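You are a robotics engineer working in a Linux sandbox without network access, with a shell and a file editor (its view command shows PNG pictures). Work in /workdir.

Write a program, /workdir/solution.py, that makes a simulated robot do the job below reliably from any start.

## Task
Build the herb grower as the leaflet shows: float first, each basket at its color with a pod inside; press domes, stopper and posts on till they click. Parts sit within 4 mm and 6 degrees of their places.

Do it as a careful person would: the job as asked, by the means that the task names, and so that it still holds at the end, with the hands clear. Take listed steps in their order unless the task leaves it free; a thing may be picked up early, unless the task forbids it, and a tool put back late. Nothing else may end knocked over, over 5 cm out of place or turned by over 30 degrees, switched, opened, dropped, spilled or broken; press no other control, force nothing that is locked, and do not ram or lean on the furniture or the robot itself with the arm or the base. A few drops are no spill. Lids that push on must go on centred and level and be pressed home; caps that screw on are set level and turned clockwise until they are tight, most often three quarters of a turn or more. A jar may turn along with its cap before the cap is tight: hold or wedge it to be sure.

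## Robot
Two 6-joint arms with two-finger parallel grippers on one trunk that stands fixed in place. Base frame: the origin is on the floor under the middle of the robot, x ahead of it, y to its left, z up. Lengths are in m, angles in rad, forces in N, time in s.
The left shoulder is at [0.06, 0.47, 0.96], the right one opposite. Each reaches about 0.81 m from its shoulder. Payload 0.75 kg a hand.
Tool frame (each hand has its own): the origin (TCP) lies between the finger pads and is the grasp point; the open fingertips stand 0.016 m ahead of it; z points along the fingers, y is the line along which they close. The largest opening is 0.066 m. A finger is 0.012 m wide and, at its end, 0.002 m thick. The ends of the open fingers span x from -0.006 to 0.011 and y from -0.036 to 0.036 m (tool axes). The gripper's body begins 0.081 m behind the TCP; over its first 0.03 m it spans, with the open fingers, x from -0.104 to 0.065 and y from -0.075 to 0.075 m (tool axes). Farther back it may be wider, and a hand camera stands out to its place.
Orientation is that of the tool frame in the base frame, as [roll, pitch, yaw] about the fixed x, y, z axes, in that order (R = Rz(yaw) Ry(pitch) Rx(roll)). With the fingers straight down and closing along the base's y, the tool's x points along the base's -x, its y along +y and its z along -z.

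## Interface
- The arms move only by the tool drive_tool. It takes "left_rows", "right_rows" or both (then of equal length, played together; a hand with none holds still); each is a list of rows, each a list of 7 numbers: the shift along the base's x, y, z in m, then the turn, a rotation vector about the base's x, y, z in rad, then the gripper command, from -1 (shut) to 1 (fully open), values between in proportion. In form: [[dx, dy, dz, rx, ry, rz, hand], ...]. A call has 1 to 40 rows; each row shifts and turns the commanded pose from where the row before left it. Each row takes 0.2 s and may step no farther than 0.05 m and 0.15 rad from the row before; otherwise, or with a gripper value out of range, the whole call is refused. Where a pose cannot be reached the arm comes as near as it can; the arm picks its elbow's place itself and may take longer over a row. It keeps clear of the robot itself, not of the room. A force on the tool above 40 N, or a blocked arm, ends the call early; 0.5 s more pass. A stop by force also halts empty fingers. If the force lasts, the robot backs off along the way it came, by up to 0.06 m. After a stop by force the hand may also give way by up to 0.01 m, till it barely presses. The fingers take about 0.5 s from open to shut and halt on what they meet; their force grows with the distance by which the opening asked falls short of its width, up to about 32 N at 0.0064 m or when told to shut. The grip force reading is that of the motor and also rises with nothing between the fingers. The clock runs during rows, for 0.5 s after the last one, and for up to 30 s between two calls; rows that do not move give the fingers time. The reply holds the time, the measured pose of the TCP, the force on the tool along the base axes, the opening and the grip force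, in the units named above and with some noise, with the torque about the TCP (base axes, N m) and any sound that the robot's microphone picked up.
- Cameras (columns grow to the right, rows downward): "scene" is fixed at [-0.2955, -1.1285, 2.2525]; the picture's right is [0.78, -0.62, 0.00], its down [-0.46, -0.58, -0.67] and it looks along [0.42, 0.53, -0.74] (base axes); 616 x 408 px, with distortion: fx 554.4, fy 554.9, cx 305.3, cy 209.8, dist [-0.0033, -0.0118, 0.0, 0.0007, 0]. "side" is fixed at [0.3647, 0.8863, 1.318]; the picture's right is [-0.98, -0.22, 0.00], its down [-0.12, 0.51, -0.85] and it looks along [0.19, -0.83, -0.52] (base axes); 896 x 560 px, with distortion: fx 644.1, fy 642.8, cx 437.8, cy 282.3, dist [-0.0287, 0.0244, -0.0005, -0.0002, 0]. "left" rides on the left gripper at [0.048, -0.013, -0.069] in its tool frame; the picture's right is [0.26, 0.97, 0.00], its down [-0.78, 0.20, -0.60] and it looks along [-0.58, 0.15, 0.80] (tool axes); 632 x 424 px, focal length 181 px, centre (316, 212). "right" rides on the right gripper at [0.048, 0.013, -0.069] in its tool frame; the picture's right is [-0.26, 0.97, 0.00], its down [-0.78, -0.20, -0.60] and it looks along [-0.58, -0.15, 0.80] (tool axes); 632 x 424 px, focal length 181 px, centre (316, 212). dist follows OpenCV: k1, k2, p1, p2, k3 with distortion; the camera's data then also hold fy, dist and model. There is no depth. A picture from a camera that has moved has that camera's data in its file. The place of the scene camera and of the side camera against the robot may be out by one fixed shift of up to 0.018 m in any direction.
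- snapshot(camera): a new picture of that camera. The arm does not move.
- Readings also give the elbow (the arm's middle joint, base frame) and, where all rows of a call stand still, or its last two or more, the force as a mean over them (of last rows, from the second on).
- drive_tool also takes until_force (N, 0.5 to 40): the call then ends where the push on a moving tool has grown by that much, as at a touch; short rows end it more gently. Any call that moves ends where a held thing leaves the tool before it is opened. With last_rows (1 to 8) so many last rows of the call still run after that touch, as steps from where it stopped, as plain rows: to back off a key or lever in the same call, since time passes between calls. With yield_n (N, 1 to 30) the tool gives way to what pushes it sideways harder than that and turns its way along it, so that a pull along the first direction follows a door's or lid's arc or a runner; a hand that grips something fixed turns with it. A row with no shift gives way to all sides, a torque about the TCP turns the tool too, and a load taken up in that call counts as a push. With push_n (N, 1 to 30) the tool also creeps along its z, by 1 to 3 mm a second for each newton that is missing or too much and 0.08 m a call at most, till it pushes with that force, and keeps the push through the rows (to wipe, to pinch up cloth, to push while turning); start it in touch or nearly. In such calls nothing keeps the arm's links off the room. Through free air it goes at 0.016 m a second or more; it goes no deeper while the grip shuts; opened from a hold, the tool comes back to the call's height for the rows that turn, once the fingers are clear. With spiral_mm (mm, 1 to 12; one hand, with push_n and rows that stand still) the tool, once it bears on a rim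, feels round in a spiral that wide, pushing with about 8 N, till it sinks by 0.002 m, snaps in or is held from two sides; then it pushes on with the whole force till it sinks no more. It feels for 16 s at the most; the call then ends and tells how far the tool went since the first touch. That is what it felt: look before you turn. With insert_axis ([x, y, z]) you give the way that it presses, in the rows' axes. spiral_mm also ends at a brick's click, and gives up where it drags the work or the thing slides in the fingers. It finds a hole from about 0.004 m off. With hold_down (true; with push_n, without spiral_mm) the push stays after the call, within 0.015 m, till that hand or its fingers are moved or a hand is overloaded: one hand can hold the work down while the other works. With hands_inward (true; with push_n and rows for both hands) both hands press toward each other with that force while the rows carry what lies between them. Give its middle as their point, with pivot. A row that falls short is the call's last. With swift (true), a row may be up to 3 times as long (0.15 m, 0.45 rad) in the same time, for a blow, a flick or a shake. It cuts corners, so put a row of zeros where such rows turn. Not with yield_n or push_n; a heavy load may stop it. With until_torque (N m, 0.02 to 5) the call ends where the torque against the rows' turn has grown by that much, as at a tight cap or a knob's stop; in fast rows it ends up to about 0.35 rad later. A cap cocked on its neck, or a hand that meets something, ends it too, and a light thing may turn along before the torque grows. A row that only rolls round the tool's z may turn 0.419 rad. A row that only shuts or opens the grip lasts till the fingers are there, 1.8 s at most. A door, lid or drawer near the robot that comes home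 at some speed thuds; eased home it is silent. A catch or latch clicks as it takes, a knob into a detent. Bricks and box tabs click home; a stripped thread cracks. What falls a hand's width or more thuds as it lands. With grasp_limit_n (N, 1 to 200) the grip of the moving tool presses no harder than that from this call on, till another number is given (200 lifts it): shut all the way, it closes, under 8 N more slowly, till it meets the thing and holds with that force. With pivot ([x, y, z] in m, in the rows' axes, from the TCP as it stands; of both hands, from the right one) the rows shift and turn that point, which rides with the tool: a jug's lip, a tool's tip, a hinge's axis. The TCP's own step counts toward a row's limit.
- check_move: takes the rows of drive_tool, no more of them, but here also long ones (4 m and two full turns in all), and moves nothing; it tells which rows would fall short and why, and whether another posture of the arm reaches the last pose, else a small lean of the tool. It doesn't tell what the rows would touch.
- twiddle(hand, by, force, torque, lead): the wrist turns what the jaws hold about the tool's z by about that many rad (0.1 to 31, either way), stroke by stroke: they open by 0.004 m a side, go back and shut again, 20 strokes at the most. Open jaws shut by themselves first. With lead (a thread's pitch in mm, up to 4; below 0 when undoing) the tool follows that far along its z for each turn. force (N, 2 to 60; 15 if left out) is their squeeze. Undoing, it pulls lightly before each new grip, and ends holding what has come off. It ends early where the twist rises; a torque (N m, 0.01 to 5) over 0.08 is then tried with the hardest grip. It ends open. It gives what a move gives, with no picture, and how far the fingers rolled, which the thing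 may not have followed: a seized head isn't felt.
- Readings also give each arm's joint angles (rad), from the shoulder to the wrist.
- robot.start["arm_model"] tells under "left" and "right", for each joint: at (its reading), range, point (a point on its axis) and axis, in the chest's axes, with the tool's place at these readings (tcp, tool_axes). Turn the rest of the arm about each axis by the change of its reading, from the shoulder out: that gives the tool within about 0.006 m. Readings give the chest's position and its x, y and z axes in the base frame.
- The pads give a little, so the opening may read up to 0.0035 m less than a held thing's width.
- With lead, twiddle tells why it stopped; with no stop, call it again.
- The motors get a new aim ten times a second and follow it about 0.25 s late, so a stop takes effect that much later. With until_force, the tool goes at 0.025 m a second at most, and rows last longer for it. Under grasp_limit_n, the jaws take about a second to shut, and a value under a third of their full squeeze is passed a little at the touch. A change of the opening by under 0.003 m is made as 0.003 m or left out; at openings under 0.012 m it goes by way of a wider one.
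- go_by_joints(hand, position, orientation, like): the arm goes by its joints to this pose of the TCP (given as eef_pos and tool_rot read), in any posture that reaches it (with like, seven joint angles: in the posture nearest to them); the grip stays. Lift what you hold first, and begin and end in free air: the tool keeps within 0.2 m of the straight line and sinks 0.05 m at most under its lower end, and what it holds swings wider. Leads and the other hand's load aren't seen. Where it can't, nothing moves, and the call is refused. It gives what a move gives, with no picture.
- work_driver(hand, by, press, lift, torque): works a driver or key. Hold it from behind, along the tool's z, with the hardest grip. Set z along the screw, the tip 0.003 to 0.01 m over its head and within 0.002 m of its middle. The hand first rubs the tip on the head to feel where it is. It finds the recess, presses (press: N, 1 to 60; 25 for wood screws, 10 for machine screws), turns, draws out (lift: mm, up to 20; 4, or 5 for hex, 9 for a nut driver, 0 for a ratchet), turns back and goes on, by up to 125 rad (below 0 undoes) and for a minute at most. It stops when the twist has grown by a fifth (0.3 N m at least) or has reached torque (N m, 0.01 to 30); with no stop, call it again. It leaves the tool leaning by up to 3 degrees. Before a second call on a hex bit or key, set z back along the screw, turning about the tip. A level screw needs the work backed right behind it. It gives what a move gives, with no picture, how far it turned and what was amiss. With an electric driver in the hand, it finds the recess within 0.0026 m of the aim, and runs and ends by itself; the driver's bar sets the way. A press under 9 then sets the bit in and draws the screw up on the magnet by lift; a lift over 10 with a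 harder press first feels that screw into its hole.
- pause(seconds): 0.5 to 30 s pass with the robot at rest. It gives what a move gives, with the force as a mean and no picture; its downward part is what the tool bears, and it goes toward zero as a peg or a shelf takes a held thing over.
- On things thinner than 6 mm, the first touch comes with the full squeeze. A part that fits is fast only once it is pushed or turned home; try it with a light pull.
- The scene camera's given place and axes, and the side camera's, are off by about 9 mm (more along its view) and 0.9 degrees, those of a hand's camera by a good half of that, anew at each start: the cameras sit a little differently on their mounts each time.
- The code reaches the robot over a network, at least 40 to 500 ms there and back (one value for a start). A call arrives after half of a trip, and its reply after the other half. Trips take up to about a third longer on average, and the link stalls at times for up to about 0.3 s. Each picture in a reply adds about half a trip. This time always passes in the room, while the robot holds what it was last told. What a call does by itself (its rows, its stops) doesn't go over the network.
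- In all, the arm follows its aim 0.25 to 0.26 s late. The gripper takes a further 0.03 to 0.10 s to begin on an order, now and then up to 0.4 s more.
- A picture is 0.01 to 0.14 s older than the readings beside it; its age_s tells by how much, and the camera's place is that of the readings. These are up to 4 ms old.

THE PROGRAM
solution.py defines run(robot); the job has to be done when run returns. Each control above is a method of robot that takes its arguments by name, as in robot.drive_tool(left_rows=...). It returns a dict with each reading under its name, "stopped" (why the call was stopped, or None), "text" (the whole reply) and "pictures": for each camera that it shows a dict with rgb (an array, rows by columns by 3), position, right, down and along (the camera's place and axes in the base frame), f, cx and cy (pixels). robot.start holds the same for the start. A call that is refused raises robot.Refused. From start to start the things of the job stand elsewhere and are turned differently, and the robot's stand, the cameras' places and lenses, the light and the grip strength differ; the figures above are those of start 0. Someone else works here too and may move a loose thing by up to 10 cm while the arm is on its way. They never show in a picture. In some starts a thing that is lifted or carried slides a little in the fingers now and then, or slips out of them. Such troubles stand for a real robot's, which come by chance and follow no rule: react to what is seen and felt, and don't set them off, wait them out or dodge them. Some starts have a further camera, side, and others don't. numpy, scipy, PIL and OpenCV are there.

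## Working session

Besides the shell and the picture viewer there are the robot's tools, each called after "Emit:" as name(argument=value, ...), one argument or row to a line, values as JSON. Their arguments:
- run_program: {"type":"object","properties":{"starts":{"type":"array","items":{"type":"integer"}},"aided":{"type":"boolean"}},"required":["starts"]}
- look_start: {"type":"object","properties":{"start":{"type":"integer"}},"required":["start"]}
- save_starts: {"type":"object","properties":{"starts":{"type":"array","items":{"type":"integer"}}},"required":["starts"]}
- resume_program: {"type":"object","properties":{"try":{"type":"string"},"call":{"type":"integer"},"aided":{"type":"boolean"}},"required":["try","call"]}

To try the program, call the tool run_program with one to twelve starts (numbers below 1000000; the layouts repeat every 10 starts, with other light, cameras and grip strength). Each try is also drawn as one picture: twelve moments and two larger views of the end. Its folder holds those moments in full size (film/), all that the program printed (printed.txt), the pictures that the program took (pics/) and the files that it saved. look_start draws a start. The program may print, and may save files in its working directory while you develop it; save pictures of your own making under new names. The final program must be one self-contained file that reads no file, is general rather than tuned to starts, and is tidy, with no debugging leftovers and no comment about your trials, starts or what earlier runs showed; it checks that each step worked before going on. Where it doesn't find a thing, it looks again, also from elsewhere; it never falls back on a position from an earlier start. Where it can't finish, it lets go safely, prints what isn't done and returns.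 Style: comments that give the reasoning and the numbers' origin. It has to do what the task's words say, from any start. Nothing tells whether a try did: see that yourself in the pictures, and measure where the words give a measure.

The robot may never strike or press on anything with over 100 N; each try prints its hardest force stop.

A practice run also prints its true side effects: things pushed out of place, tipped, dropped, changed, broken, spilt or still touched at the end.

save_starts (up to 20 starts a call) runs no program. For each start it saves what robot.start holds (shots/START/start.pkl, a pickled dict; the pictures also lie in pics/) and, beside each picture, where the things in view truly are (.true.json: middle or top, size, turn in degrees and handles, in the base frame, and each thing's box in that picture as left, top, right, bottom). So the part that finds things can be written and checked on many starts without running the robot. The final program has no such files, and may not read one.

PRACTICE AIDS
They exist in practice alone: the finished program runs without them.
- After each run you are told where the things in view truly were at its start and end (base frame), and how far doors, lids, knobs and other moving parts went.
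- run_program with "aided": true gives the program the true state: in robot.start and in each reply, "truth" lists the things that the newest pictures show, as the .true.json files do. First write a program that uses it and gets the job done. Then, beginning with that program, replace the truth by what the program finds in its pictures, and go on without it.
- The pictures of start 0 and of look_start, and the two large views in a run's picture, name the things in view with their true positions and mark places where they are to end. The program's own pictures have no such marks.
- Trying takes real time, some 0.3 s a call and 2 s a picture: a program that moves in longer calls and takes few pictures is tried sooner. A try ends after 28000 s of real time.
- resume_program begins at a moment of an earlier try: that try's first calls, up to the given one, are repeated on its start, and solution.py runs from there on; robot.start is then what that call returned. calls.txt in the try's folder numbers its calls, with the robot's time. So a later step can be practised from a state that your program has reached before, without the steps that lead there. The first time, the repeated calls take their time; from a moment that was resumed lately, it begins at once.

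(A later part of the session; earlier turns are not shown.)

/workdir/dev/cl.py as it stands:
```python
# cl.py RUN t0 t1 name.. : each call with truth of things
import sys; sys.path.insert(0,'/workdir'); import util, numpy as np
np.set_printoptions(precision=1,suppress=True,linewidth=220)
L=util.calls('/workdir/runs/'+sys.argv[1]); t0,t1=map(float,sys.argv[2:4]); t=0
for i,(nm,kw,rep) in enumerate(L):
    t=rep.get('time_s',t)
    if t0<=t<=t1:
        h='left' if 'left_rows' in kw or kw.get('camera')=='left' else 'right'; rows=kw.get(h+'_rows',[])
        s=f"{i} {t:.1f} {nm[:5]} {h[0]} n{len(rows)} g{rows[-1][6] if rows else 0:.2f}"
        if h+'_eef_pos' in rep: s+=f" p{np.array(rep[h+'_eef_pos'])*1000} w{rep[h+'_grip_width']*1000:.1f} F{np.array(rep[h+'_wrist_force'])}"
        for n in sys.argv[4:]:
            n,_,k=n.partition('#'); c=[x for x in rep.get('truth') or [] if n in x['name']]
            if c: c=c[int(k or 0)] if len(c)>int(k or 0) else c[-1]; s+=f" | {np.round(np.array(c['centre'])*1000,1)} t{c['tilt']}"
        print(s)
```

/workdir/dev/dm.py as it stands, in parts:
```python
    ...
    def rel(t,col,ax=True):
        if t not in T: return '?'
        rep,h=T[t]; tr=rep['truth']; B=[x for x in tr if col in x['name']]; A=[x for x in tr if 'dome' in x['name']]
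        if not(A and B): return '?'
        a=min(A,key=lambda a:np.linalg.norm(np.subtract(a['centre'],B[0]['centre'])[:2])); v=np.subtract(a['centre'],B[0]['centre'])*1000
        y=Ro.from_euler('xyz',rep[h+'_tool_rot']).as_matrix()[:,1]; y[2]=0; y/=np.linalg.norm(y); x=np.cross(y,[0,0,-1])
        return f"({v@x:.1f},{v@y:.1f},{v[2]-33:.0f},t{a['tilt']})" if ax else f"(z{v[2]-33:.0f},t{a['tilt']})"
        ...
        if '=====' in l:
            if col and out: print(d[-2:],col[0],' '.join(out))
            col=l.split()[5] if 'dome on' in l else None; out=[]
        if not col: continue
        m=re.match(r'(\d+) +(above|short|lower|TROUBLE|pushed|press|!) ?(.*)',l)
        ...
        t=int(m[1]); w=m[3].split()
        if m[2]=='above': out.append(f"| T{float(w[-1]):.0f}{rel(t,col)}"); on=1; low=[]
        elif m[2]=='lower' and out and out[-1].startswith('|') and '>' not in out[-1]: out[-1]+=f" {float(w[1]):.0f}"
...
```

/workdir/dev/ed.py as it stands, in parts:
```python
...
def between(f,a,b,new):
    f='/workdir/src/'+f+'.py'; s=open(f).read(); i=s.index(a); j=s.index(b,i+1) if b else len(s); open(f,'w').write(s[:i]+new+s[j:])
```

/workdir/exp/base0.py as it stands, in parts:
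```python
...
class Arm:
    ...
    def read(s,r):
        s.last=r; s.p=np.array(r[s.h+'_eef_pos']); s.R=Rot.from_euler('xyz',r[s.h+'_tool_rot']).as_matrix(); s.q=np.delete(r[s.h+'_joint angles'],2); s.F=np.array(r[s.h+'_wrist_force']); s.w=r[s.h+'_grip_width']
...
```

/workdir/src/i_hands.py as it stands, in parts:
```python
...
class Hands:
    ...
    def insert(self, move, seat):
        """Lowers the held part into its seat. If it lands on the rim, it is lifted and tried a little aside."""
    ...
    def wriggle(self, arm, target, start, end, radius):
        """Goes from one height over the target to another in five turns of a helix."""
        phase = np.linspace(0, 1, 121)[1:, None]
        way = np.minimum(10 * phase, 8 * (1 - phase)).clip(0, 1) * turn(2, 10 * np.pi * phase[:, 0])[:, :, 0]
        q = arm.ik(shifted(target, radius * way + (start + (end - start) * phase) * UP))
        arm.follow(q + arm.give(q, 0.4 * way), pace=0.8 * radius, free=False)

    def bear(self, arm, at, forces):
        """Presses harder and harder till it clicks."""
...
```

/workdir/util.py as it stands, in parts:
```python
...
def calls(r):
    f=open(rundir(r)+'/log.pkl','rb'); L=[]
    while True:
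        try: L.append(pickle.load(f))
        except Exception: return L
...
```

```bash
cd /workdir && grep -B22 "151 N" runs/013_start82/out.txt | head -16 | cut -c1-170; python dev/cl.py 013_start82 1008 1026 dome#3 dome#2 dome#1 deck| cut -c1-250; python - <<'E'
import sys; sys.path.insert(0,'/workdir'); import util, numpy as np
np.set_printoptions(precision=1,suppress=True,linewidth=220)
L=util.calls('/workdir/runs/013_start82')
for i in (491,492,493): print(np.array(L[i][1]['right_rows'])[:,:6]*1000, np.array(L[i][2]['right_joint angles'])*100)
E
```

```text
971   [107] held
971 picked dome askew False False -0.1 0.65
971 place dome right True 2.2
977 in hand dome 0 0.55 0.64 first 0.55 0.64 [-0.4 -0.2 -0.6] [-0.1  0.1  0. ] w 40.9
977   [108] held
977 confirm deck 0.87 1 [-0.5 -1.9  1.4] [ 0.  0. -0.]
977 confirm red basket 0.93 0.79 [-0.2  0.8 -0. ] [ 0.  0. -2.]
977   [108] line up
980 above (0, 0) [-0.2  0.3 17.6  1.8 -0.7 -4.7] tilt 30.1
982 variant 0 40.9
997 mid 7.75
998 lower 2.0 7.5 [  1.8   0.7   7.5   5.5 -10.1  -2.4] [0.9, 1.4, 7.9]
999 lower 2.0 6.91 [  2.    0.9   6.9   6.1 -12.9   3.8] [2.2, 3.0, 9.2]
1000 press 4.5 [-1.5 -0.8 -4.3 -0.5 12.2 -7.7] [1.3, 1.1, 8.9] 40.9
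1002 short 2.73 [ 0.7 -0.   2.7  5.  -1.8 -4.2]
1010 confirm deck 0.96 1 [0.4 1.2 0.1] [ 0. -0.  0.]
485 1010.2 drive r n8 g-1.00 p[464.3 -20.9 900.6] w12.9 F[ -9.7 -10.9  -0.6] | [462. -21. 839.] t8 | [478.  28. 834.] t0 | [495.  77. 834.] t0 | [471.  34. 807.] t0
486 1010.2 snaps r n0 g0.00 | [462. -21. 839.] t8 | [478.  28. 834.] t0 | [495.  77. 834.] t0 | [471.  34. 807.] t0
487 1012.2 drive r n5 g-1.00 p[463.3 -20.7 881.9] w0.0 F[1.5 2.2 3.7] | [462. -21. 839.] t8 | [478.  28. 834.] t0 | [495.  77. 834.] t0 | [471.  34. 807.] t0
488 1013.9 drive r n5 g-1.00 p[463.6 -20.5 871.2] w0.0 F[3.7 3.  6.5] | [462. -21. 839.] t8 | [478.  28. 834.] t0 | [495.  77. 834.] t0 | [471.  34. 807.] t0
489 1015.3 drive r n4 g-1.00 p[464.2 -18.5 871.7] w0.0 F[ 4.8  5.9 15.5] | [463. -19. 839.] t10 | [478.  28. 834.] t0 | [495.  77. 834.] t0 | [471.  34. 807.] t0
490 1016.6 drive r n3 g-1.00 p[463.1 -19.2 871. ] w0.0 F[ 4.9  5.8 16.8] | [462. -20. 839.] t8 | [478.  28. 834.] t0 | [495.  77. 834.] t0 | [471.  34. 807.] t0
491 1017.8 drive r n3 g-1.00 p[462.3 -18.8 870.9] w0.0 F[-3.1 -3.  20.5] | [462. -20. 839.] t7 | [478.  28. 834.] t0 | [495.  77. 834.] t0 | [471.  34. 807.] t0
492 1019.7 drive r n6 g-1.00 p[459.2 -19.9 867.8] w0.0 F[ 4.5  6.1 29. ] | [460. -20. 837.] t5 | [478.  28. 834.] t0 | [495.  77. 834.] t0 | [471.  34. 807.] t0
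493 1021.8 drive r n8 g-1.00 p[467.5 -29.2 863.9] w0.0 F[-0.8 -4.8  4.8] | [460. -20. 834.] t0 | [477.  28. 834.] t0 | [493.  77. 834.] t0 | [470.  34. 807.] t0
494 1023.2 drive r n4 g-1.00 p[466.6 -28.6 864.2] w0.0 F[-2.7 -5.6 -1.1] | [459. -20. 834.] t0 | [477.  28. 834.] t0 | [493.  77. 834.] t0 | [470.  34. 807.] t0
495 1025.1 drive r n6 g-1.00 p[457.4 -20.4 896.6] w0.0 F[ 2.5  1.9 -7.4] | [458. -20. 834.] t0 | [477.  28. 834.] t0 | [493.  77. 834.] t0 | [470.  34. 807.] t0
[[ -4.4  -3.5 -11.9 -21.7  23.6  -1.1]
 [  2.2  -1.2  -0.8   5.2   2.3  -6.9]
 [  0.    0.    0.    0.    0.    0. ]] [ 86.9  81.5   0.   95.5  -8.9 111.5  20.2]
[[ -4.3  -4.5 -10.5 -22.6  25.6   0.3]
 [  0.4   0.   -0.4  -0.3  -2.5  -1.7]
 [  0.4   0.   -0.4  -0.3  -2.5  -1.7]
 [ -1.9   2.1  -0.4  -0.3  -2.5   3.5]
 [  0.1   0.   -0.1  -0.1  -0.8  -0.5]
 [  0.    0.    0.    0.    0.   -0. ]] [ 87.3  81.7   0.   95.6  -9.3 112.4  21.5]
[[ -8.3  -4.6 -12.9 -24.9  35.5  -2.8]
 [  3.6   3.6   4.6  13.2 -12.6   0.2]
 [  3.1  -1.8  -0.3   1.4  -2.7  -5. ]
 [  0.8   0.2  -0.3   1.3  -2.7   0.2]
 [  0.8   0.2  -0.3   1.3  -2.7   0.2]
 [  0.8   0.2  -0.3   1.3  -2.7   0.2]
 [  0.1   0.   -0.    0.2  -0.5   0. ]
 [  0.    0.    0.   -0.    0.   -0. ]] [ 85.   82.6   0.   95.5  -8.6 113.1  22. ]
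```

```bash
cd /workdir && grep -H -A1 "passed its limit" runs/0{08,09,10,11,12,13}_start*/out.txt | grep -v '^--' | paste - - | sed -E 's/runs\/([0-9]+_start[0-9]+)\/out.txt:([0-9]+) +! [0-9]+ (heard: [a-z]+)?.*limit at ([0-9]+) N.*out.txt-[0-9]+ /\1 \2 \3 \4N /' | cut -c1-110 | awk '{printf "%s\n",$0}' | grep -E "snap|press" ; echo; grep -h -A1 "heard: snap" runs/01[0-3]_start*/out.txt | grep " press " | awk '{print $3}' | sort -n | uniq -c | tr '\n' ';'; cat > dev/dm3.py <<'E'
import sys,re,glob; sys.path.insert(0,'/workdir')
src=open('/workdir/dev/dm.py').read().replace('(above|','(variant|mid|above|').replace("if m[2]=='above': out","if m[2]=='above': pass\n        elif m[2]=='mid': out[-1]+=f' m{float(w[0]):.0f}{rel(t,col,0)}'\n        elif m[2]=='variant': out").replace('f"| T{float(w[-1]):.0f}','f"| V{w[0]}')
src+="\n    if col and out: print(d[-2:],col[0],' '.join(out))\n"
exec(src)
E
python dev/dm3.py 013 | sort -k4,4.2 -s | cut -c1-230
```

```text
008_start39 1409  44N press 20 -3.41 [ -9.1  -5.9  -3.3 -38.3  55.   12.9] [2.9, -4.8, 0.7] 29.7
008_start39 1413  47N press 26 -3.5 [ -9.5  -6.   -3.4 -45.7  65.1  16.8] [3.6, -5.3, -0.2] 29.0
008_start39 1418  47N press 32 -3.46 [-10.   -6.6  -3.3 -52.5  73.   25.2] [-0.9, 0.8, -0.2] 29.0
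008_start39 1636  45N press 26 0.23 [  0.9   0.9   0.4  36.2 -29.5 -13.2] [6.6, -4.2, 1.9] 38.8
008_start39 1640  43N press 32 0.02 [  0.6   0.9   0.2  50.5 -28.5 -20.7] [6.2, -3.1, 2.1] 38.5
008_start39 1792  40N press 32 -6.78 [ -2.5  -0.3  -6.6 -55.3  50.6  35.5] [5.2, -3.9, 1.2] 28.3
009_start38 1674  40N press 26 [  2.3  -1.6  -1.1  -5.8 -14.   -2.2] [7.6, -4.3, 2.5] 0.0
009_start38 2059  42N press 26 [ 1.2  1.8 -1.2 -1.1 -3.9  4.8] [8.0, -4.8, 3.8] 0.3
010_start41 1709  40N press 26 [ 1.2 -0.9 -0.  -5.1 -9.1  3.2] [2.8, -3.1, 1.7] 0.0
runs/010_start49/out.txt-1333 press 21 [-0.2  0.3  0.2 -2.2  0.6  0.4] [-9.7, 8.8, -1.0] 0.0	runs/011_start53/
runs/011_start53/out.txt-465 place deck left True 1.06	runs/011_start62/out.txt:590    ! 262 heard: snap | sto
runs/011_start62/out.txt-590 press 21 [ -2.4  -1.2  -5.1 -26.   35.3  10.1] [6.9, -3.3, 3.9] 7.6	runs/012_star
runs/012_start64/out.txt-1796 press 26 [  0.   -0.3  -0.   30.8 -23.8 -14.3] [7.2, -4.1, 2.6] 0.0	runs/012_sta
runs/012_start70/out.txt-1656 press 26 [ 3.2  1.8 -0.6  2.2 -8.2  4.4] [-4.0, 5.7, -0.7] 0.0	runs/012_start70/
runs/012_start70/out.txt-2079 press 26 [-0.4  0.1  0.3  0.6  2.1 -1.7] [-7.2, 5.1, -1.1] 0.0	runs/012_start70/
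runs/012_start70/out.txt-2107 press 21 [-0.5  0.2 -0.   1.2  4.3  4.5] [-6.0, 5.3, -2.2] 0.0	runs/012_start70/
runs/012_start70/out.txt-2141 press 26 [ -1.1   0.6  -0.3  13.3  -2.3 -13.3] [-6.0, 5.3, -1.0] 0.0	runs/012_st
runs/012_start73/out.txt-2076 press 26 [ 2.9  2.2 -0.5  1.3 -2.5 14.1] [1.9, -2.3, 1.9] 0.7	runs/012_start73/o
runs/012_start73/out.txt-2108 press 26 [-0.5  0.3 -0.2 -0.8  2.  -3.4] [1.3, -1.3, 2.6] 0.0	runs/012_start73/o
runs/012_start73/out.txt-2138 press 26 [-0.6 -0.  -0.3  2.1 -0.5 -3.6] [2.2, -1.3, 3.1] 0.0	runs/013_start79/o
runs/013_start81/out.txt-1148 press 31 [ 1.9  3.2 -7.2  7.9  9.3  9.9] [-2.3, 1.9, 1.2] 0.0	runs/013_start82/o
runs/013_start82/out.txt-1022 press 21 [  3.3 -10.6  -7.8 -13.4  32.9 -29.4] [-0.8, -4.8, 4.8] 0.0	

      7 4.5;     35 6;     26 9.0;     39 11;     25 13.5;     20 16;      2 18.0;      9 21;      1 31;76 g | V3(-3.0,-0.9,18,t0) m4(z3,t1) 3 2 S >1.0(z-0,t0)
76 p | V0(1.0,2.0,19,t6) m4(z6,t4) 2 -0 >-4.1(z1,t0) SNAP poke11 1(z-0,t0)
76 y | V1(-2.2,-3.5,14,t0) 13 13 m13(z12,t1) 3 2 S >1.3(z-0,t0)
76 r | V2(-0.9,0.5,16,t1) m6(z5,t3) 4 2 >-2.2(z1,t1) SNAP poke6 2(z-0,t0)
77 g | V0(-2.2,0.1,17,t1) m3(z3,t8) 3 -0 >0.3(z1,t0) SNAP poke11 1(z-0,t0)
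77 p | V1(1.3,0.4,14,t0) 6 m6(z2,t0) 5 4 S >3.6(z-0,t0)
77 y | V2(1.8,-0.9,16,t1) m5(z3,t2) 4 3 >3.1(z1,t0) SNAP poke11 2(z-0,t0)
77 r | V3(1.0,-1.7,15,t1) m4(z2,t4) 3 3 >3.6(z2,t3) SNAP poke6 2(z-0,t0)
78 g | V2(-0.6,-2.2,17,t0) m3(z3,t2) 2 1 >9.7(z6,t1) | V2(0.0,0.0,17,t2) m11(z12,t1) 10 10 >9.6(z10,t6) | V2(0.0,0.0,18,t6) m4(z4,t6) 5 4 >3.5(z2,t0) SNAP poke11 2(z-0,t0)
78 p | V3(1.0,-0.2,17,t1) m12(z11,t3) 10 10 >9.8(z10,t11) | V3(1.0,-0.2,17,t11) m6(z6,t11) 5 5 >5.4(z5,t11) SNAP poke16 0(z-0,t0)
78 y | V0(-1.8,1.3,15,t0) m5(z2,t5) 4 4 >2.6(z1,t0) SNAP poke6 -0(z-0,t0)
78 r | V1(-1.1,0.9,17,t1) 5 m5(z4,t1) 2 2 S >0.1(z-0,t0)
79 g | V2(2.6,-1.7,16,t0) m7(z4,t2) -0 -3 -4 >-5.1(z1,t2) SNAP poke6 -0(z-0,t1)
80 g | V0(-0.9,-1.8,16,t0) m3(z2,t3) 3 2 >0.5(z1,t0) SNAP poke6 0(z-0,t1)
80 p | V1(1.1,-0.9,18,t1) 11 11 m11(z11,t4) 9 9 >3.8(z7,t22) poke13.5 10(z7,t23) | V1(1.0,-0.2,16,t8) 7 m7(z4,t9) 5 4 S >2.3(z-0,t1)
80 y | V2(-0.5,-2.2,16,t0) m5(z2,t1) 4 3 >-2.5(z1,t0) SNAP poke6 1(z-0,t0)
80 r | V3(-3.7,1.7,15,t0) S m6(z8,t8) 3 2 >1.8(z6,t14)
81 g | V0(-2.1,0.7,16,t0) m8(z6,t9) 7 7 >6.8(z6,t9) SNAP poke31 -0(z-0,t0)
81 p | V1(-2.2,0.1,17,t1) 12 11 m11(z10,t5) 8 8 >3.5(z7,t20) poke13.5 8(z7,t20) | V1(0.0,0.0,16,t1) 7 m7(z5,t0) 2 2 S >1.6(z-0,t1)
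81 y | V2(2.1,0.8,17,t1) m5(z4,t1) 5 1 >-0.9(z1,t0) SNAP poke16 1(z-0,t0)
81 r | V3(0.7,2.9,20,t0) m5(z5,t1) 2 1 >1.3(z1,t1) SNAP poke6 1(z-0,t0)
82 g | V1(3.0,-0.9,18,t2) 11 11 m11(z12,t2) 10 10 >10.3(z11,t3) | V1(3.4,1.3,20,t1) 11 11 m11(z12,t1) 11 11 >10.8(z11,t1) | V1(3.6,-0.1,19,t4) 4 m4(z6,t4) 3 1 S >-0.0(z-0,t0)
82 p | V2(-0.8,0.6,20,t0) m3(z4,t1) 3 -0 >0.2(z1,t0) SNAP poke16 2(z-0,t0)
82 y | V3(1.1,-1.9,19,t1) m4(z6,t3) 0 1 >0.4(z2,t2) SNAP poke11 2(z-0,t0)
82 r | V0(0.0,0.0,20,t0) m8(z10,t3) 8 7 >2.7(z5,t8) SNAP poke21 -2(z-0,t0)
83 g | V3(0.0,0.0,18,t1) m6(z6,t3) 2 2 >0.9(z1,t2) SNAP poke11 0(z-0,t0)
83 p | V0(-0.8,0.7,19,t1) m4(z5,t1) 3 0 >-0.5(z1,t0) SNAP poke11 1(z-0,t0)
83 y | V1(2.0,-0.3,20,t1) 10 10 m10(z10,t1) 9 9 S >-1.1(z-0,t0)
83 r | V2(1.9,1.1,17,t1) m5(z3,t1) 3 3 >0.9(z1,t0) SNAP poke11 2(z-0,t0)
84 g | V1(-0.9,0.3,22,t0) 9 m9(z11,t0) 9 8 S >-2.9(z-0,t1)
84 p | V2(-3.0,0.2,19,t1) m4(z6,t1) 3 -0 >-1.0(z1,t0) SNAP poke11 -1(z-0,t0)
84 y | V3(-1.3,-0.6,16,t6) m3(z2,t2) 3 2 >2.2(z1,t2) SNAP poke6 1(z-0,t1)
84 r | V0(2.0,0.4,17,t1) m4(z4,t1) 2 1 >1.5(z1,t1) SNAP poke11 2(z-0,t0)
85 g | V0(-3.0,-0.2,18,t2) m5(z5,t2) 4 1 >-0.1(z1,t1) SNAP poke6 -0(z-0,t0)
85 p | V1(-1.2,1.9,19,t2) 11 11 m11(z12,t2) 11 11 >10.7(z12,t1) | V1(1.0,0.1,20,t1) 6 m6(z7,t1) 3 -0 S >0.9(z-0,t0)
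85 y | V2(-3.8,-1.5,17,t1) m4(z4,t1) 2 1 >0.2(z1,t0) SNAP poke6 1(z-0,t0)
85 r | V3(-1.8,-1.4,16,t1) m4(z1,t1) 3 3 >3.6(z1,t2) SNAP poke6 2(z-0,t0)
```

```bash
cd /workdir && awk '/===== deck/,/===== .*basket/' runs/013_start80/out.txt | grep -v "\[[0-9]*\] " | cut -c1-170 | tail -28; awk '/===== dome/,0' runs/013_start80/out.txt | grep -E "=====|TROUBLE|!|pushed|short|seated|picked|place|locate" | cut -c1-150 | head -60
```

```text
165 down [ 0.5 -0.3  1.3 -1.7 -1.1 -2.3] tilt 10.0
167 shut trough 5.8 5.5 32.8 [ 0.5 -0.1  1.2 -0.7  0.2 -0.4]
183 locate trough 0.91 0.66 lean 0.58 [502.5 131.6 772.7] [-1.6  0.4 -0.3]
183 pull? worst 1.3 1.3 [-0. -0.  0.  0.  0.  0.]
197 locate deck 0.98 0.56 lean 0.47 [574.9 438.8 765.5] [-0.4  0.5  0.5]
197 pick deck left 1.06
202 confirm deck 0.96 1 [ 0.2 -0.2 -0.1] [ 0.  0. -0.]
205 down [ 0.7  1.1  1.1 -0.5 -5.   4.2] tilt 0.0
207 shut deck 16.9 18.5 33.1 [ 0.6  1.1  1.  -0.4 -4.   4.2]
209 in hand deck 0 0.87 0.21 first 0.87 0.21 [-0.3 -0.   1.1] [-0.3 -0.1  0.1] w 16.9
209 picked deck askew False False -1.6 0.87
209 place deck left True 0.8
217 in hand deck 0 0.82 0.57 first 0.82 0.57 [-0.1  0.   0.2] [ 0.  -0.2  0. ] w 16.9
217 confirm trough 0.72 1 [ 0.7 -0.5  0. ] [0.  0.  0.4]
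220 above (0, 0) [ 0.2 -0.2 33.8 -1.1 -2.  -1.1] tilt 0.6
221 lower 22.0 20.86 [-0.9  0.7 20.8  2.   1.9 -3. ] [-1.4, 1.8, 2.3]
222 lower 13.67 13.61 [-0.1 -0.  13.6  0.8  0.3 -2.9] [1.6, -1.2, 4.5]
224 lower 5.33 3.6 [-1.2  0.9  3.5  2.7  2.6 -2.8] [-4.0, 2.9, 2.3]
225 lower -3.0 -1.23 [ 0.2  0.1 -1.4 -0.4 -1.3 -2.7] [-1.3, 1.1, 6.3]
226 lower -6.0 -1.33 [ 0.3  0.1 -1.5 -0.4 -1.3 -2.7] [-1.4, 1.6, 11.1]
235 rub [-1.  -0.  -2.5  0.4  5.8 -1.4]
236 lower -4.0 -2.35 [-0.9  0.  -2.5 -1.2  0.7 -2. ] [-15.2, 11.8, 5.9]
236 in hand deck 0 0.8 0.49 first 0.8 0.49 [ 0.2  0.1 -0.5] [-0.1 -0.4  0.6] w 16.9
236 short -1.62 [-0.9  0.  -2.5 -1.2  0.7 -2. ]
250 confirm trough 0.86 1 [-1.9  0.5  0.5] [ 0.   0.  -0.7]
250 confirm deck 0.98 1 [-1.8  0.4  0.4] [-0.2 -0.3 -0.7]
250 seated? deck [ 0.1 -0.1 -0. ] 0.33 [ 0.6 -0.6]
250 ===== purple basket
771 ===== dome on the green basket
784 locate dome 0.51 0.78 lean 1.46 [ 462.  -188.9  766.6] [-0.5 -1.5  0.6]
805 picked dome askew False False -0.3 0.65
805 place dome right False 2.12
846 locate dome 0.72 0.81 lean 1.21 [428.1 -22.2 757.2] [0.4 0.2 0.6]
866 picked dome askew False False -0.3 0.76
866 place dome left True 0.96
898 short 0.5 [-0.1 -1.   0.5 -6.1 -3.9  3.2]
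911    ! 421 heard: snap
912 pushed dome [ 1.  -0.2  0.5 -2.3 -6.3 -0.4]
914 ===== dome on the purple basket
927 locate dome 0.47 0.85 lean 2.93 [ 538.6 -189.6  765.8] [ 0.3 -1.2 -0.2]
941 picked dome askew False False -0.9 0.58
941 place dome right False 2.12
980 locate dome 0.71 0.79 lean 0.47 [427.9 -23.1 757.3] [0.8 0.2 0.7]
1003 picked dome askew False False -0.9 0.64
1003 place dome left True 0.96
1025 short 3.84 [  3.   -0.4   3.8  -0.  -24.4  -4. ]
1036 pushed dome [  0.4  -0.9   9.7  -7.1 -11.1  -5.6]
1038 TROUBLE the dome does not click
1045 locate dome 0.67 0.4 lean 3.1 [456.2 116.7 832.4] [ 0.8 -0.1 -0.8]
1045 seated? dome [ 0.5 -0.5 -1.7] 0.0 [0. 0.]
1070 picked dome askew True False -1.2 0.58
1070 place dome left False 1.73
1084    ! 506 stopped in row 5 (left hand): the force on the tool passed its limit at 40 N (the readings are from after the stop); the commanded pose 
1097 locate dome 0.78 0.74 lean 6.09 [432.4 203.2 758.6] [ 2.3 -1.6  2.1]
1112 picked dome askew False True -1.2 0.7
1112 place dome left True 0.8
1127    ! 532 heard: snap
1129 short 2.34 [ 1.4 -0.4  2.3 -2.7 -3.   0. ]
1134 ===== dome on the yellow basket
1147 locate dome 0.49 0.79 lean 5.28 [ 615.  -188.3  766. ] [0.9 0.2 1.3]
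1164 picked dome askew False False -0.1 0.54
1164 place dome right False 2.12
1198 locate dome 0.7 0.8 lean 2.61 [428.8 -21.5 757.5] [0.6 1.  0.8]
1203 TROUBLE the dome is not where it was
1209 locate dome 0.73 0.74 lean 3.64 [485.6 -44.  758.7] [ 56.8 -22.5   1.3]
1225 locate dome 0.62 0.71 lean 2.01 [487.1 -43.8 758.7] [ 1.5  0.2 -0. ]
1238 picked dome askew False False -0.7 0.67
1238 place dome right False 2.13
1269 locate dome 0.71 0.85 lean 1.11 [428.1 -21.5 757.4] [0.4 0.2 0.8]
1287 picked dome askew False False -0.3 0.76
1287 place dome left True 0.93
1317 short -2.47 [  0.4   1.3  -2.5  -3.9 -14.    8. ]
1330    ! 632 heard: snap
1331 pushed dome [ 0.1 -0.9  1.4 -5.8 -8.1  4.6]
1333 ===== dome on the red basket
1346 locate dome 0.56 0.72 lean 7.82 [ 724.2 -173.7  767.5] [-0.2 -0.7  0.7]
1356    ! 645 right hand out of reach, approached as far as the arm can: row 6 (row 6: joint 2 at its end (1 is at the shoulder); short by 0.005 m and
1359 TROUBLE the fingers did not close well on the dome
1364 locate dome 0.6 0.76 lean 6.69 [ 724.8 -173.6  766.7] [ 0.1 -0.1 -0.7]
1372    ! 655 right hand out of reach, approached as far as the arm can: row 5 (row 5: joint 2 at its end (1 is at the shoulder); short by 0.008 m and
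1375 TROUBLE the fingers did not close well on the dome
1380 locate dome 0.62 0.74 lean 5.74 [ 724.4 -173.8  767.2] [-1.  -0.2  0.6]
1393 picked dome askew False False -0.7 0.54
1393 place dome right False 3.6
1430 locate dome 0.71 0.77 lean 1.97 [427.6 -19.9 757.3] [-0.3  0.8  0.4]
1458 picked dome askew False False -0.5 0.78
1458 place dome left True 0.95
1476    ! 712 heard: pop, thud, thud, thud, thud
```

```bash
cd /workdir && awk '/===== deck/,/===== .*basket/' runs/013_start79/out.txt | grep -v "\[[0-9]*\] " | cut -c1-170 | tail -22; python dev/cl.py 013_start79 810 826 dome green purple deck | cut -c1-250; python dev/dk.py 013 deck 3 | cut -c1-250
```

```text
196 confirm deck 0.95 1 [-0.6  0.1  0.1] [0.  0.  0.1]
200 down [ 0.9 -1.6  0.  -0.2  1.2 -2.1] tilt 0.0
203 down [-0.6 -0.2 -0.9 -0.   4.2  0.9] tilt 0.0
205 shut deck 17.2 18.5 27.9 [-0.7 -0.3 -1.  -1.7  4.3  2. ]
207 in hand deck 15 0.74 0.24 first 0.62 0.2 [-0.   0.4 -0.5] [-0.2 -2.4  0. ] w 17.2
207 picked deck askew False False -1.3 0.74
207 place deck left True 0.83
216 in hand deck 30 0.93 0.61 first 0.71 0.61 [0.5 0.2 2.4] [0.7 6.1 0. ] w 17.2
216 confirm trough 0.74 1 [-0.3 -0.4 -0. ] [ 0.   0.  -0.1]
219 above (0, 0) [ 0.4  0.  33.2  2.6  2.5 -2. ] tilt 3.67
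220 lower 22.0 23.23 [ 0.6 -0.1 23.2 -4.9 -2.7  0.4] [2.1, -0.7, 2.6]
222 lower 13.67 14.27 [ 0.   0.  14.2 -5.1 -2.6  2.4] [1.2, -1.2, 3.6]
223 lower 5.33 5.7 [-0.6  0.2  5.7 -0.4 -0.2  3. ] [-1.1, 0.9, 2.6]
224 lower -3.0 0.08 [-0.2 -0.4 -0.1 -2.3 -2.5  0.9] [1.4, 0.2, 8.1]
234 rub [-1.5  0.3 -0.6  1.2  7.8 -1.1]
235 lower -4.0 -0.54 [-1.4  0.3 -0.7 -1.6  0.9 -0.4] [4.5, -2.7, 11.7]
235 in hand deck 0 0.87 0.59 first 0.87 0.59 [ 0.8 -0.  -1.3] [ 0.4 -0.1  0.4] w 17.2
235 short 1.31 [-1.4  0.3 -0.7 -1.6  0.9 -0.4]
246 confirm trough 0.89 1 [-0.8  0.2  0.6] [ 0.  0. -0.]
246 confirm deck 0.84 1 [-1.6  1.5  2.2] [-0.4  0.  -0.5]
246 seated? deck [-0.8  1.3  1.6] 0.41 [-1.  -0.7]
246 ===== purple basket
363 810.7 drive r n6 g-1.00 p[388.8  54.3 854.4] w40.3 F[-12.6 -18.1  -0.6] | [390.  62. 850.] t0 | [390.  62. 801.] t0 | [434.  88. 801.] t0 | [479. 106. 807.] t0
364 811.7 drive r n2 g-1.00 p[387.7  57.  854.8] w40.3 F[-12.2 -18.5   0.2] | [389.  65. 850.] t0 | [390.  62. 801.] t0 | [434.  88. 801.] t0 | [479. 106. 807.] t0
365 815.0 drive r n13 g-1.00 p[384.7  48.8 853.8] w40.3 F[10.2 14.4 -4.5] | [385.  57. 851.] t12 | [390.  62. 801.] t0 | [434.  88. 801.] t0 | [479. 106. 807.] t0
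366 818.2 drive r n38 g-1.00 p[389.4  54.  843.7] w41.3 F[3.4 5.5 0.5] | [390.  64. 853.] t2 | [391.  66. 816.] t6 | [401. 152. 807.] t118 | [484. 107. 811.] t2
367 822.1 drive r n16 g-1.00 p[387.4  55.8 836. ] w41.3 F[ -9.8 -16.1   0.6] | [390.  66. 843.] t11 | [387.  63. 807.] t7 | [344. -13.  18.] t77 | [480. 105. 811.] t2
368 823.3 drive r n2 g-1.00 p[387.5  56.2 833.2] w41.3 F[1.4 2.1 6.3] | [390.  65. 840.] t7 | [387.  64. 804.] t5 | [344. -13.  18.] t77 | [480. 105. 811.] t2
369 824.3 drive r n2 g-1.00 p[387.7  56.5 832.9] w41.3 F[1.6 3.1 8.4] | [390.  66. 840.] t7 | [388.  64. 804.] t5 | [344. -13.  18.] t77 | [480. 105. 811.] t2
370 825.6 drive r n3 g-1.00 p[387.7  56.  831.1] w41.3 F[ 4.8  8.5 13.1] | [389.  65. 837.] t2 | [388.  65. 803.] t2 | [344. -13.  18.] t77 | [480. 105. 811.] t2
04 1 | 0.5,0.9,69,y1,t1 rub2 -1.3 4.3 6.8 2.7] >-0.2 (1.4,0.4,34,y0,t0) seat 0.4] 0.31 [-0.9 -0.4]
76 1 | -0.0,0.0,66,y0,t4 rub9 -0.8 0.9 7.8 3.8] >-0.2 (0.1,1.4,34,y0,t0) seat7 -0.7] 0.17 [0.7 0.1]
77 1 | 0.4,-0.9,68,y1,t0 rub3 -1.4 -3.9 -4.4 -3.9] >-0.4 (0.9,0.4,34,y0,t0) seat3 -1.6] 0.27 [0.2 0.5]
78 2 | 0.9,-1.1,66,y1,t1 rub3 -2.7 3.3 6.3 -0.5] >10.7 (1.1,0.9,41,y0,t4) TROUhe deck does not go in | 2.0,-0.2,68,y0,t1 rub4 -0.1 -0.4 -0.1 -1.3] >0.6 (-1.0,0.1,34,y0,t0) seat 0.4] 0.26 [-0.1 -0.5]
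79 1 | 0.0,0.0,67,y0,t1 rub3 -0.6 1.2 7.8 -1.1] >1.3 (-0.5,-0.9,34,y0,t0) seat 1.6] 0.41 [-1. -0.7]
80 1 | -0.4,-0.9,69,y0,t0 rub -2.5 0.4 5.8 -1.4] >-1.6 (-0.4,-0.9,34,y0,t0) seat-0. ] 0.33 [ 0.6 -0.6]
81 1 | 1.0,-0.1,68,y0,t0 rub2 -0.8 -1.6 4.3 -1.2] >1.2 (-0.1,-1.0,34,y0,t0) seat-0.5] 0.36 [ 1.5 -0.3]
82 1 | 0.9,0.3,67,y0,t0 rub 0. -4.7 -1.5 0.2] >1.1 (0.9,0.3,34,y0,t0) seat3 1.5] 0.17 [0.7 0.2]
83 2 | 1.4,0.1,67,y0,t1 rub4 -4.8 3.5 2.3 -3.2] TROUhe deck does not go in | 2.2,-0.5,64,y0,t1 rub3 1.2 -0.3 4.3 4.4] >2.6 (1.4,0.1,34,y0,t0) seat 1.1] 0.72 [ 3.3 -0.2]
84 1 | -0.9,0.5,70,y0,t1 rub2 -1. 3.8 4.2 2.1] >-0.1 (-0.9,0.5,34,y0,t0) seat 0.1] 0.34 [-0.7 -0.6]
85 1 | 2.8,0.3,66,y0,t1 rub3 1.2 -2.5 3.2 3.7] >2.2 (0.6,0.8,34,y0,t0) seat 0.7] 0.72 [ 1.5 -1.2]
94 1 | 0.5,0.9,68,y0,t0 rub5 -2.1 4.3 10.1 1.6] >-1.7 (-0.4,1.4,34,y0,t0) seat-1.1] 0.35 [-0.5 0.6]
```

```bash
cd /workdir && tail -22 runs/013_start80/out.txt | cut -c1-150; python dev/cl.py 013_start80 1466 1490 dome#3 red yellow deck | cut -c1-250; grep -n "366\|367" runs/013_start79/calls.txt | cut -c1-300
```

```text
1450 down [ 1.  -1.3  3.4 -2.   0.9 -1.2] tilt 10.0
1452 down [ 0.3 -0.8  2.8 -1.6  3.6 -0.5] tilt 10.0
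1454 down [-0.1  0.8 -2.3  0.2  1.2 -1. ] tilt 10.0
1456 shut dome 40.5 41.0 17.8 [-0.4  0.9 -2.3  2.8  4.4 -0.8]
1458 in hand dome 0 0.78 0.48 first 0.78 0.48 [-0.3  0.2 -0.4] [ 0.3 -0.5 -0.1] w 40.5
1458   [167] held
1458 picked dome askew False False -0.5 0.78
1458 place dome left True 0.95
1464 in hand dome 0 0.75 0.28 first 0.75 0.28 [-0.4 -0.1 -0.4] [ 0.  -0.2  0.1] w 40.5
1464   [168] held
1464 confirm deck 0.91 1 [0.4 0.9 0.6] [-0.  0.  0.]
1464 confirm red basket 0.93 0.76 [-0.3 -0.  -0. ] [-0.  -0.  -1.9]
1464   [168] line up
1466 above (0, 0) [-0.5  0.1 18.  -2.1 -1.1  2.5] tilt 10.08
1468 variant 3 40.5
1476    ! 712 heard: pop, thud, thud, thud, thud
1483    ! 713 heard: snap
1483 mid 5.67
1484 lower 2.0 2.97 [ 0.3  0.6  3.  -1.6 -2.4  2.7] [7.5, -6.5, 5.1]
1486 lower -3.0 2.48 [  1.2   0.1   2.5  -0.3 -10.9   3.1] [-2.8, 2.0, 9.4]
1487 press 4.5 [ 0.2 -0.1 -0.7 -2.7 -3.2  1.3] [-0.6, 0.7, 11.6] 40.3
1488 short 1.79 [  1.2  -0.1   1.8  -2.9 -16.6   4. ]
709 1466.0 drive l n6 g-1.00 p[545.2 164.4 855.1] w40.5 F[ 16.5 -12.5  -3.2] | [545. 163. 849.] t0 | [544. 163. 801.] t0 | [498. 140. 801.] t0 | [497. 132. 807.] t0
710 1467.2 drive l n2 g-1.00 p[547.5 166.9 856.3] w40.5 F[-12.5   9.   -0.4] | [548. 166. 850.] t0 | [544. 163. 801.] t0 | [498. 140. 801.] t0 | [497. 132. 807.] t0
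711 1468.2 drive l n2 g-1.00 p[547.9 165.5 855.5] w40.5 F[-15.7  11.8  -1.1] | [548. 164. 849.] t0 | [544. 163. 801.] t0 | [498. 140. 801.] t0 | [497. 132. 807.] t0
712 1475.8 drive l n35 g-1.00 p[544.9 166.7 846.7] w40.5 F[ 17.4 -11.5  -1.1] | [542. 166. 849.] t7 | [541. 164. 804.] t3 | [442. 279. 766.] t80 | [496. 130. 810.] t3
713 1483.3 drive l n35 g-1.00 p[548.1 165.3 842.8] w40.5 F[11.7 -7.9 -2.5] | [545. 165. 845.] t8 | [544. 163. 804.] t3 | [442. 279. 766.] t80 | [497. 131. 810.] t3
714 1484.3 drive l n2 g-1.00 p[547.7 165.9 840.1] w40.5 F[ 7.5 -6.5  5.1] | [546. 165. 843.] t13 | [543. 164. 804.] t3 | [442. 279. 766.] t80 | [497. 131. 810.] t3
715 1485.5 drive l n3 g-1.00 p[548.6 165.4 839.6] w40.5 F[-2.8  2.   9.4] | [547. 165. 843.] t14 | [544. 164. 803.] t2 | [442. 279. 766.] t80 | [497. 131. 810.] t2
716 1486.6 drive l n3 g-1.00 p[548.8 165.3 838.9] w40.3 F[-0.6  0.7 11.6] | [547. 165. 842.] t14 | [544. 164. 803.] t2 | [442. 279. 766.] t80 | [497. 131. 810.] t2
717 1488.0 drive l n4 g-1.00 p[548.6 165.2 838.9] w40.3 F[ 15.9 -11.4   0.7] | [547. 164. 843.] t14 | [544. 164. 804.] t2 | [442. 279. 766.] t80 | [497. 131. 810.] t2
718 1489.3 drive l n4 g-1.00 p[548.5 164.9 839. ] w40.3 F[ 6.9 -3.8 -1.4] | [547. 164. 843.] t14 | [544. 163. 804.] t3 | [442. 279. 766.] t80 | [497. 131. 810.] t3
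366:366 818.2 s drive_tool
367:367 822.1 s drive_tool
```

View /workdir/runs/013_start80/film.png

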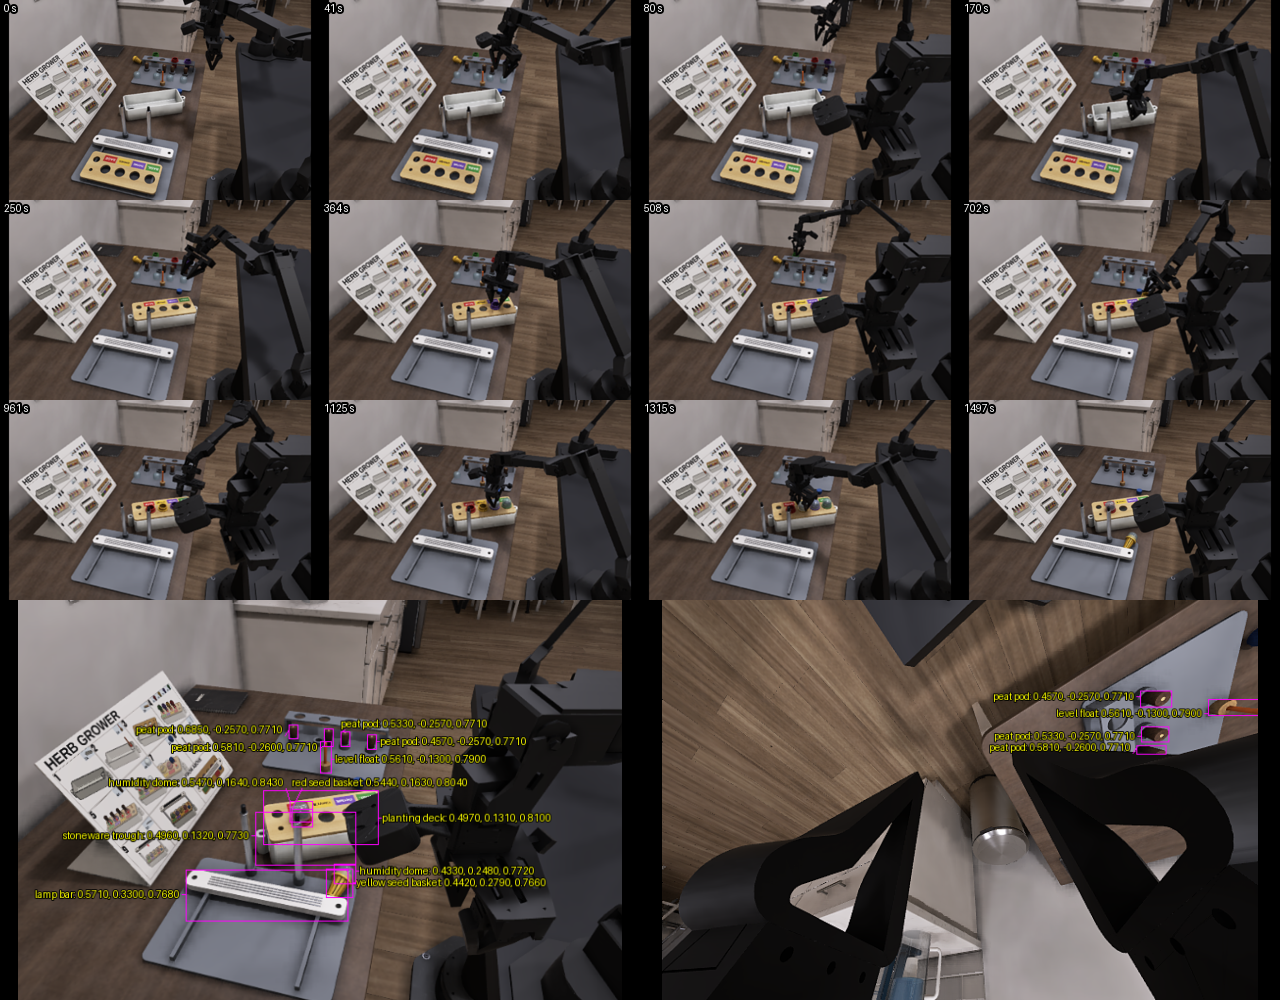

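```bash
cd /workdir && python - <<'E'
import sys; sys.path.insert(0,'dev'); from ed import *
between('i_hands','    def wriggle(self','    def bear(self','')
E
grep -n "def bear" -B4 src/i_hands.py; cat dev/ed.py; for s in 84 94 104; do echo == $s; awk '/===== yellow/,/===== dome/' runs/013_start$s/out.txt | grep -E "improvise|down|shut|TROUBLE|locate|!|in hand" | grep -v "inf$" | head -16| cut -c1-140; done
```

```text
295-        q = arm.ik(nudged(shifted(target, (arm.tcp[2] - target[2, 3] - 2 * MM) * UP), np.c_[radius * way, wag[:, None] * UP]))
296-        arm.follow(q + arm.give(q, 1.2 * way - 1.4 * UP), pace=0.004, free=False)
297-        say('rub', gap(target, arm.tool) * 1000)  #dev
298-
299:    def bear(self, arm, at, forces):
def sub(f,a,b,n=1):
    f='/workdir/src/'+f+'.py'; s=open(f).read(); assert a in s,(f,a); open(f,'w').write(s.replace(a,b,n))
def between(f,a,b,new):
    f='/workdir/src/'+f+'.py'; s=open(f).read(); i=s.index(a); j=s.index(b,i+1) if b else len(s); open(f,'w').write(s[:i]+new+s[j:])
== 84
559 locate yellow basket 0.87 0.84 lean 74.29 [ 784.7 -286.3  759.8] [-2.1  2.7  0.2]
559 improvise yellow basket [10.  5. -1. 16. 18. 43. 57. 36.] 2.8
569 down [-0.6  1.1 -2.   0.6  5.2  4.8] tilt 43.55
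571 down [-0.5 -0.4 -2.2 -3.9  6.9 -1.3] tilt 43.55
573 down [-0.8 -0.3 -2.2 -7.2 10.   2.3] tilt 43.55
576 down [-1.4 -0.6 -3.5 -4.4  5.3  2.2] tilt 43.55
578 down [-1.6 -1.3 -5.9  0.9 -1.3 -4.2] tilt 43.55
581 down [-0.5 -0.7 -2.3 -2.1  7.  -0.7] tilt 43.55
583 shut yellow basket 23.9 0 10.0 [-0.7 -2.9 -3.4 -1.8 10.3 -4.5]
585 in hand yellow basket 0 0.85 0.65 first 0.85 0.65 [ 0.5  0.3 -0.1] [-0.1 -2.5  0.6] w 23.2
598 in hand yellow basket 0 0.67 0.51 first 0.67 0.51 [ 1.3 -0.   1.2] [ 0.4 -6.4  1.1] w 23.2
603 set down [ 0.6  1.3  1.6  2.5 -3.2  1.2] [ 493.9 -139.9  759.5]
608   [74] set down
616 locate yellow basket 0.85 0.84 lean 77.05 [ 486.2 -105.5  766. ] [ 9.7 11.9 -0.5]
630 down [-0.9 -0.9 -2.3  3.2 -5.9 -3.1] tilt 39.06
632 down [-1.1 -1.7 -2.4 -2.3 -1.7 -3. ] tilt 39.06
== 94
575 locate yellow basket 0.7 0.79 lean 66.38 [ 787.6 -288.2  759.1] [-0.   1.  -0.8]
575 improvise yellow basket [10.  5. -0. 16. 34. 58. 49. 27.] 0.8
589 down [ -4.   -0.3 -10.8 -12.3  21.9   2.1] tilt 53.04
592 TROUBLE the fingers did not close well on the yellow basket
599 locate yellow basket 0.59 0.77 lean 72.41 [ 780.3 -222.2  760. ] [-6.5 64.9  1.2]
599 improvise yellow basket [  5.  -0.  -0.  13.  21.  51. -33.  33.] -11.5
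599 TROUBLE no hand can get at the yellow basket
607 locate yellow basket 0.74 0.78 lean 74.13 [ 782.7 -219.3  760.5] [2.4 2.9 0.5]
607 TROUBLE no hand can get at the yellow basket
613 locate yellow basket 0.76 0.8 lean 71.26 [ 782.4 -218.7  760.3] [-0.2  0.6 -0.2]
613 TROUBLE no hand can get at the yellow basket
619 locate yellow basket 0.8 0.8 lean 72.47 [ 782.8 -218.8  759.9] [ 0.3 -0.1 -0.3]
619 TROUBLE no hand can get at the yellow basket
625 locate yellow basket 0.77 0.83 lean 71.72 [ 782.  -218.9  760. ] [-0.7 -0.1  0.1]
625 TROUBLE no hand can get at the yellow basket
632 locate yellow basket 0.75 0.8 lean 71.85 [ 782.8 -218.6  759.3] [ 0.8  0.3 -0.8]
== 104
660 locate yellow basket 0.88 0.81 lean 74.56 [ 784.2 -284.8  759.8] [-2.5  1.5  0.3]
660 improvise yellow basket [11.  6. -1. 16. 23. 44. 58. 36.] 2.8
672 down [-0.6  0.8 -1.5 -1.3 -6.5  4.3] tilt 44.46
675 down [-0.9 -0.7 -3.1 -1.1 -2.4 -1.4] tilt 44.46
678 down [-1.3 -1.4 -5.3 -4.  -4.9 -2.5] tilt 44.46
681 down [-2.  -1.8 -6.9 -3.7 -0.4 -3.9] tilt 44.46
684 down [ 0.5 -0.9 -1.3 -2.6 -5.7 -4.5] tilt 44.46
687    ! 300 stopped in row 2 (right hand): the held thing left the tool; the commanded pose is now the measured one
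687 shut yellow basket 0.7 0 0.0 [-1.6 -3.4 -7.3 -7.   6.5 -8.8]
692 TROUBLE the fingers did not close well on the yellow basket
698 locate yellow basket 0.79 0.79 lean 72.15 [ 798.  -286.8  761.2] [13.8 -2.1  1.5]
698 TROUBLE no hand can get at the yellow basket
706 locate yellow basket 0.85 0.81 lean 72.44 [ 797.7 -286.7  760.4] [-0.2  0.1 -0.7]
706 TROUBLE no hand can get at the yellow basket
713 locate yellow basket 0.88 0.84 lean 74.25 [ 797.6 -286.7  760.3] [-0.1  0.1 -0.1]
713 TROUBLE no hand can get at the yellow basket
```

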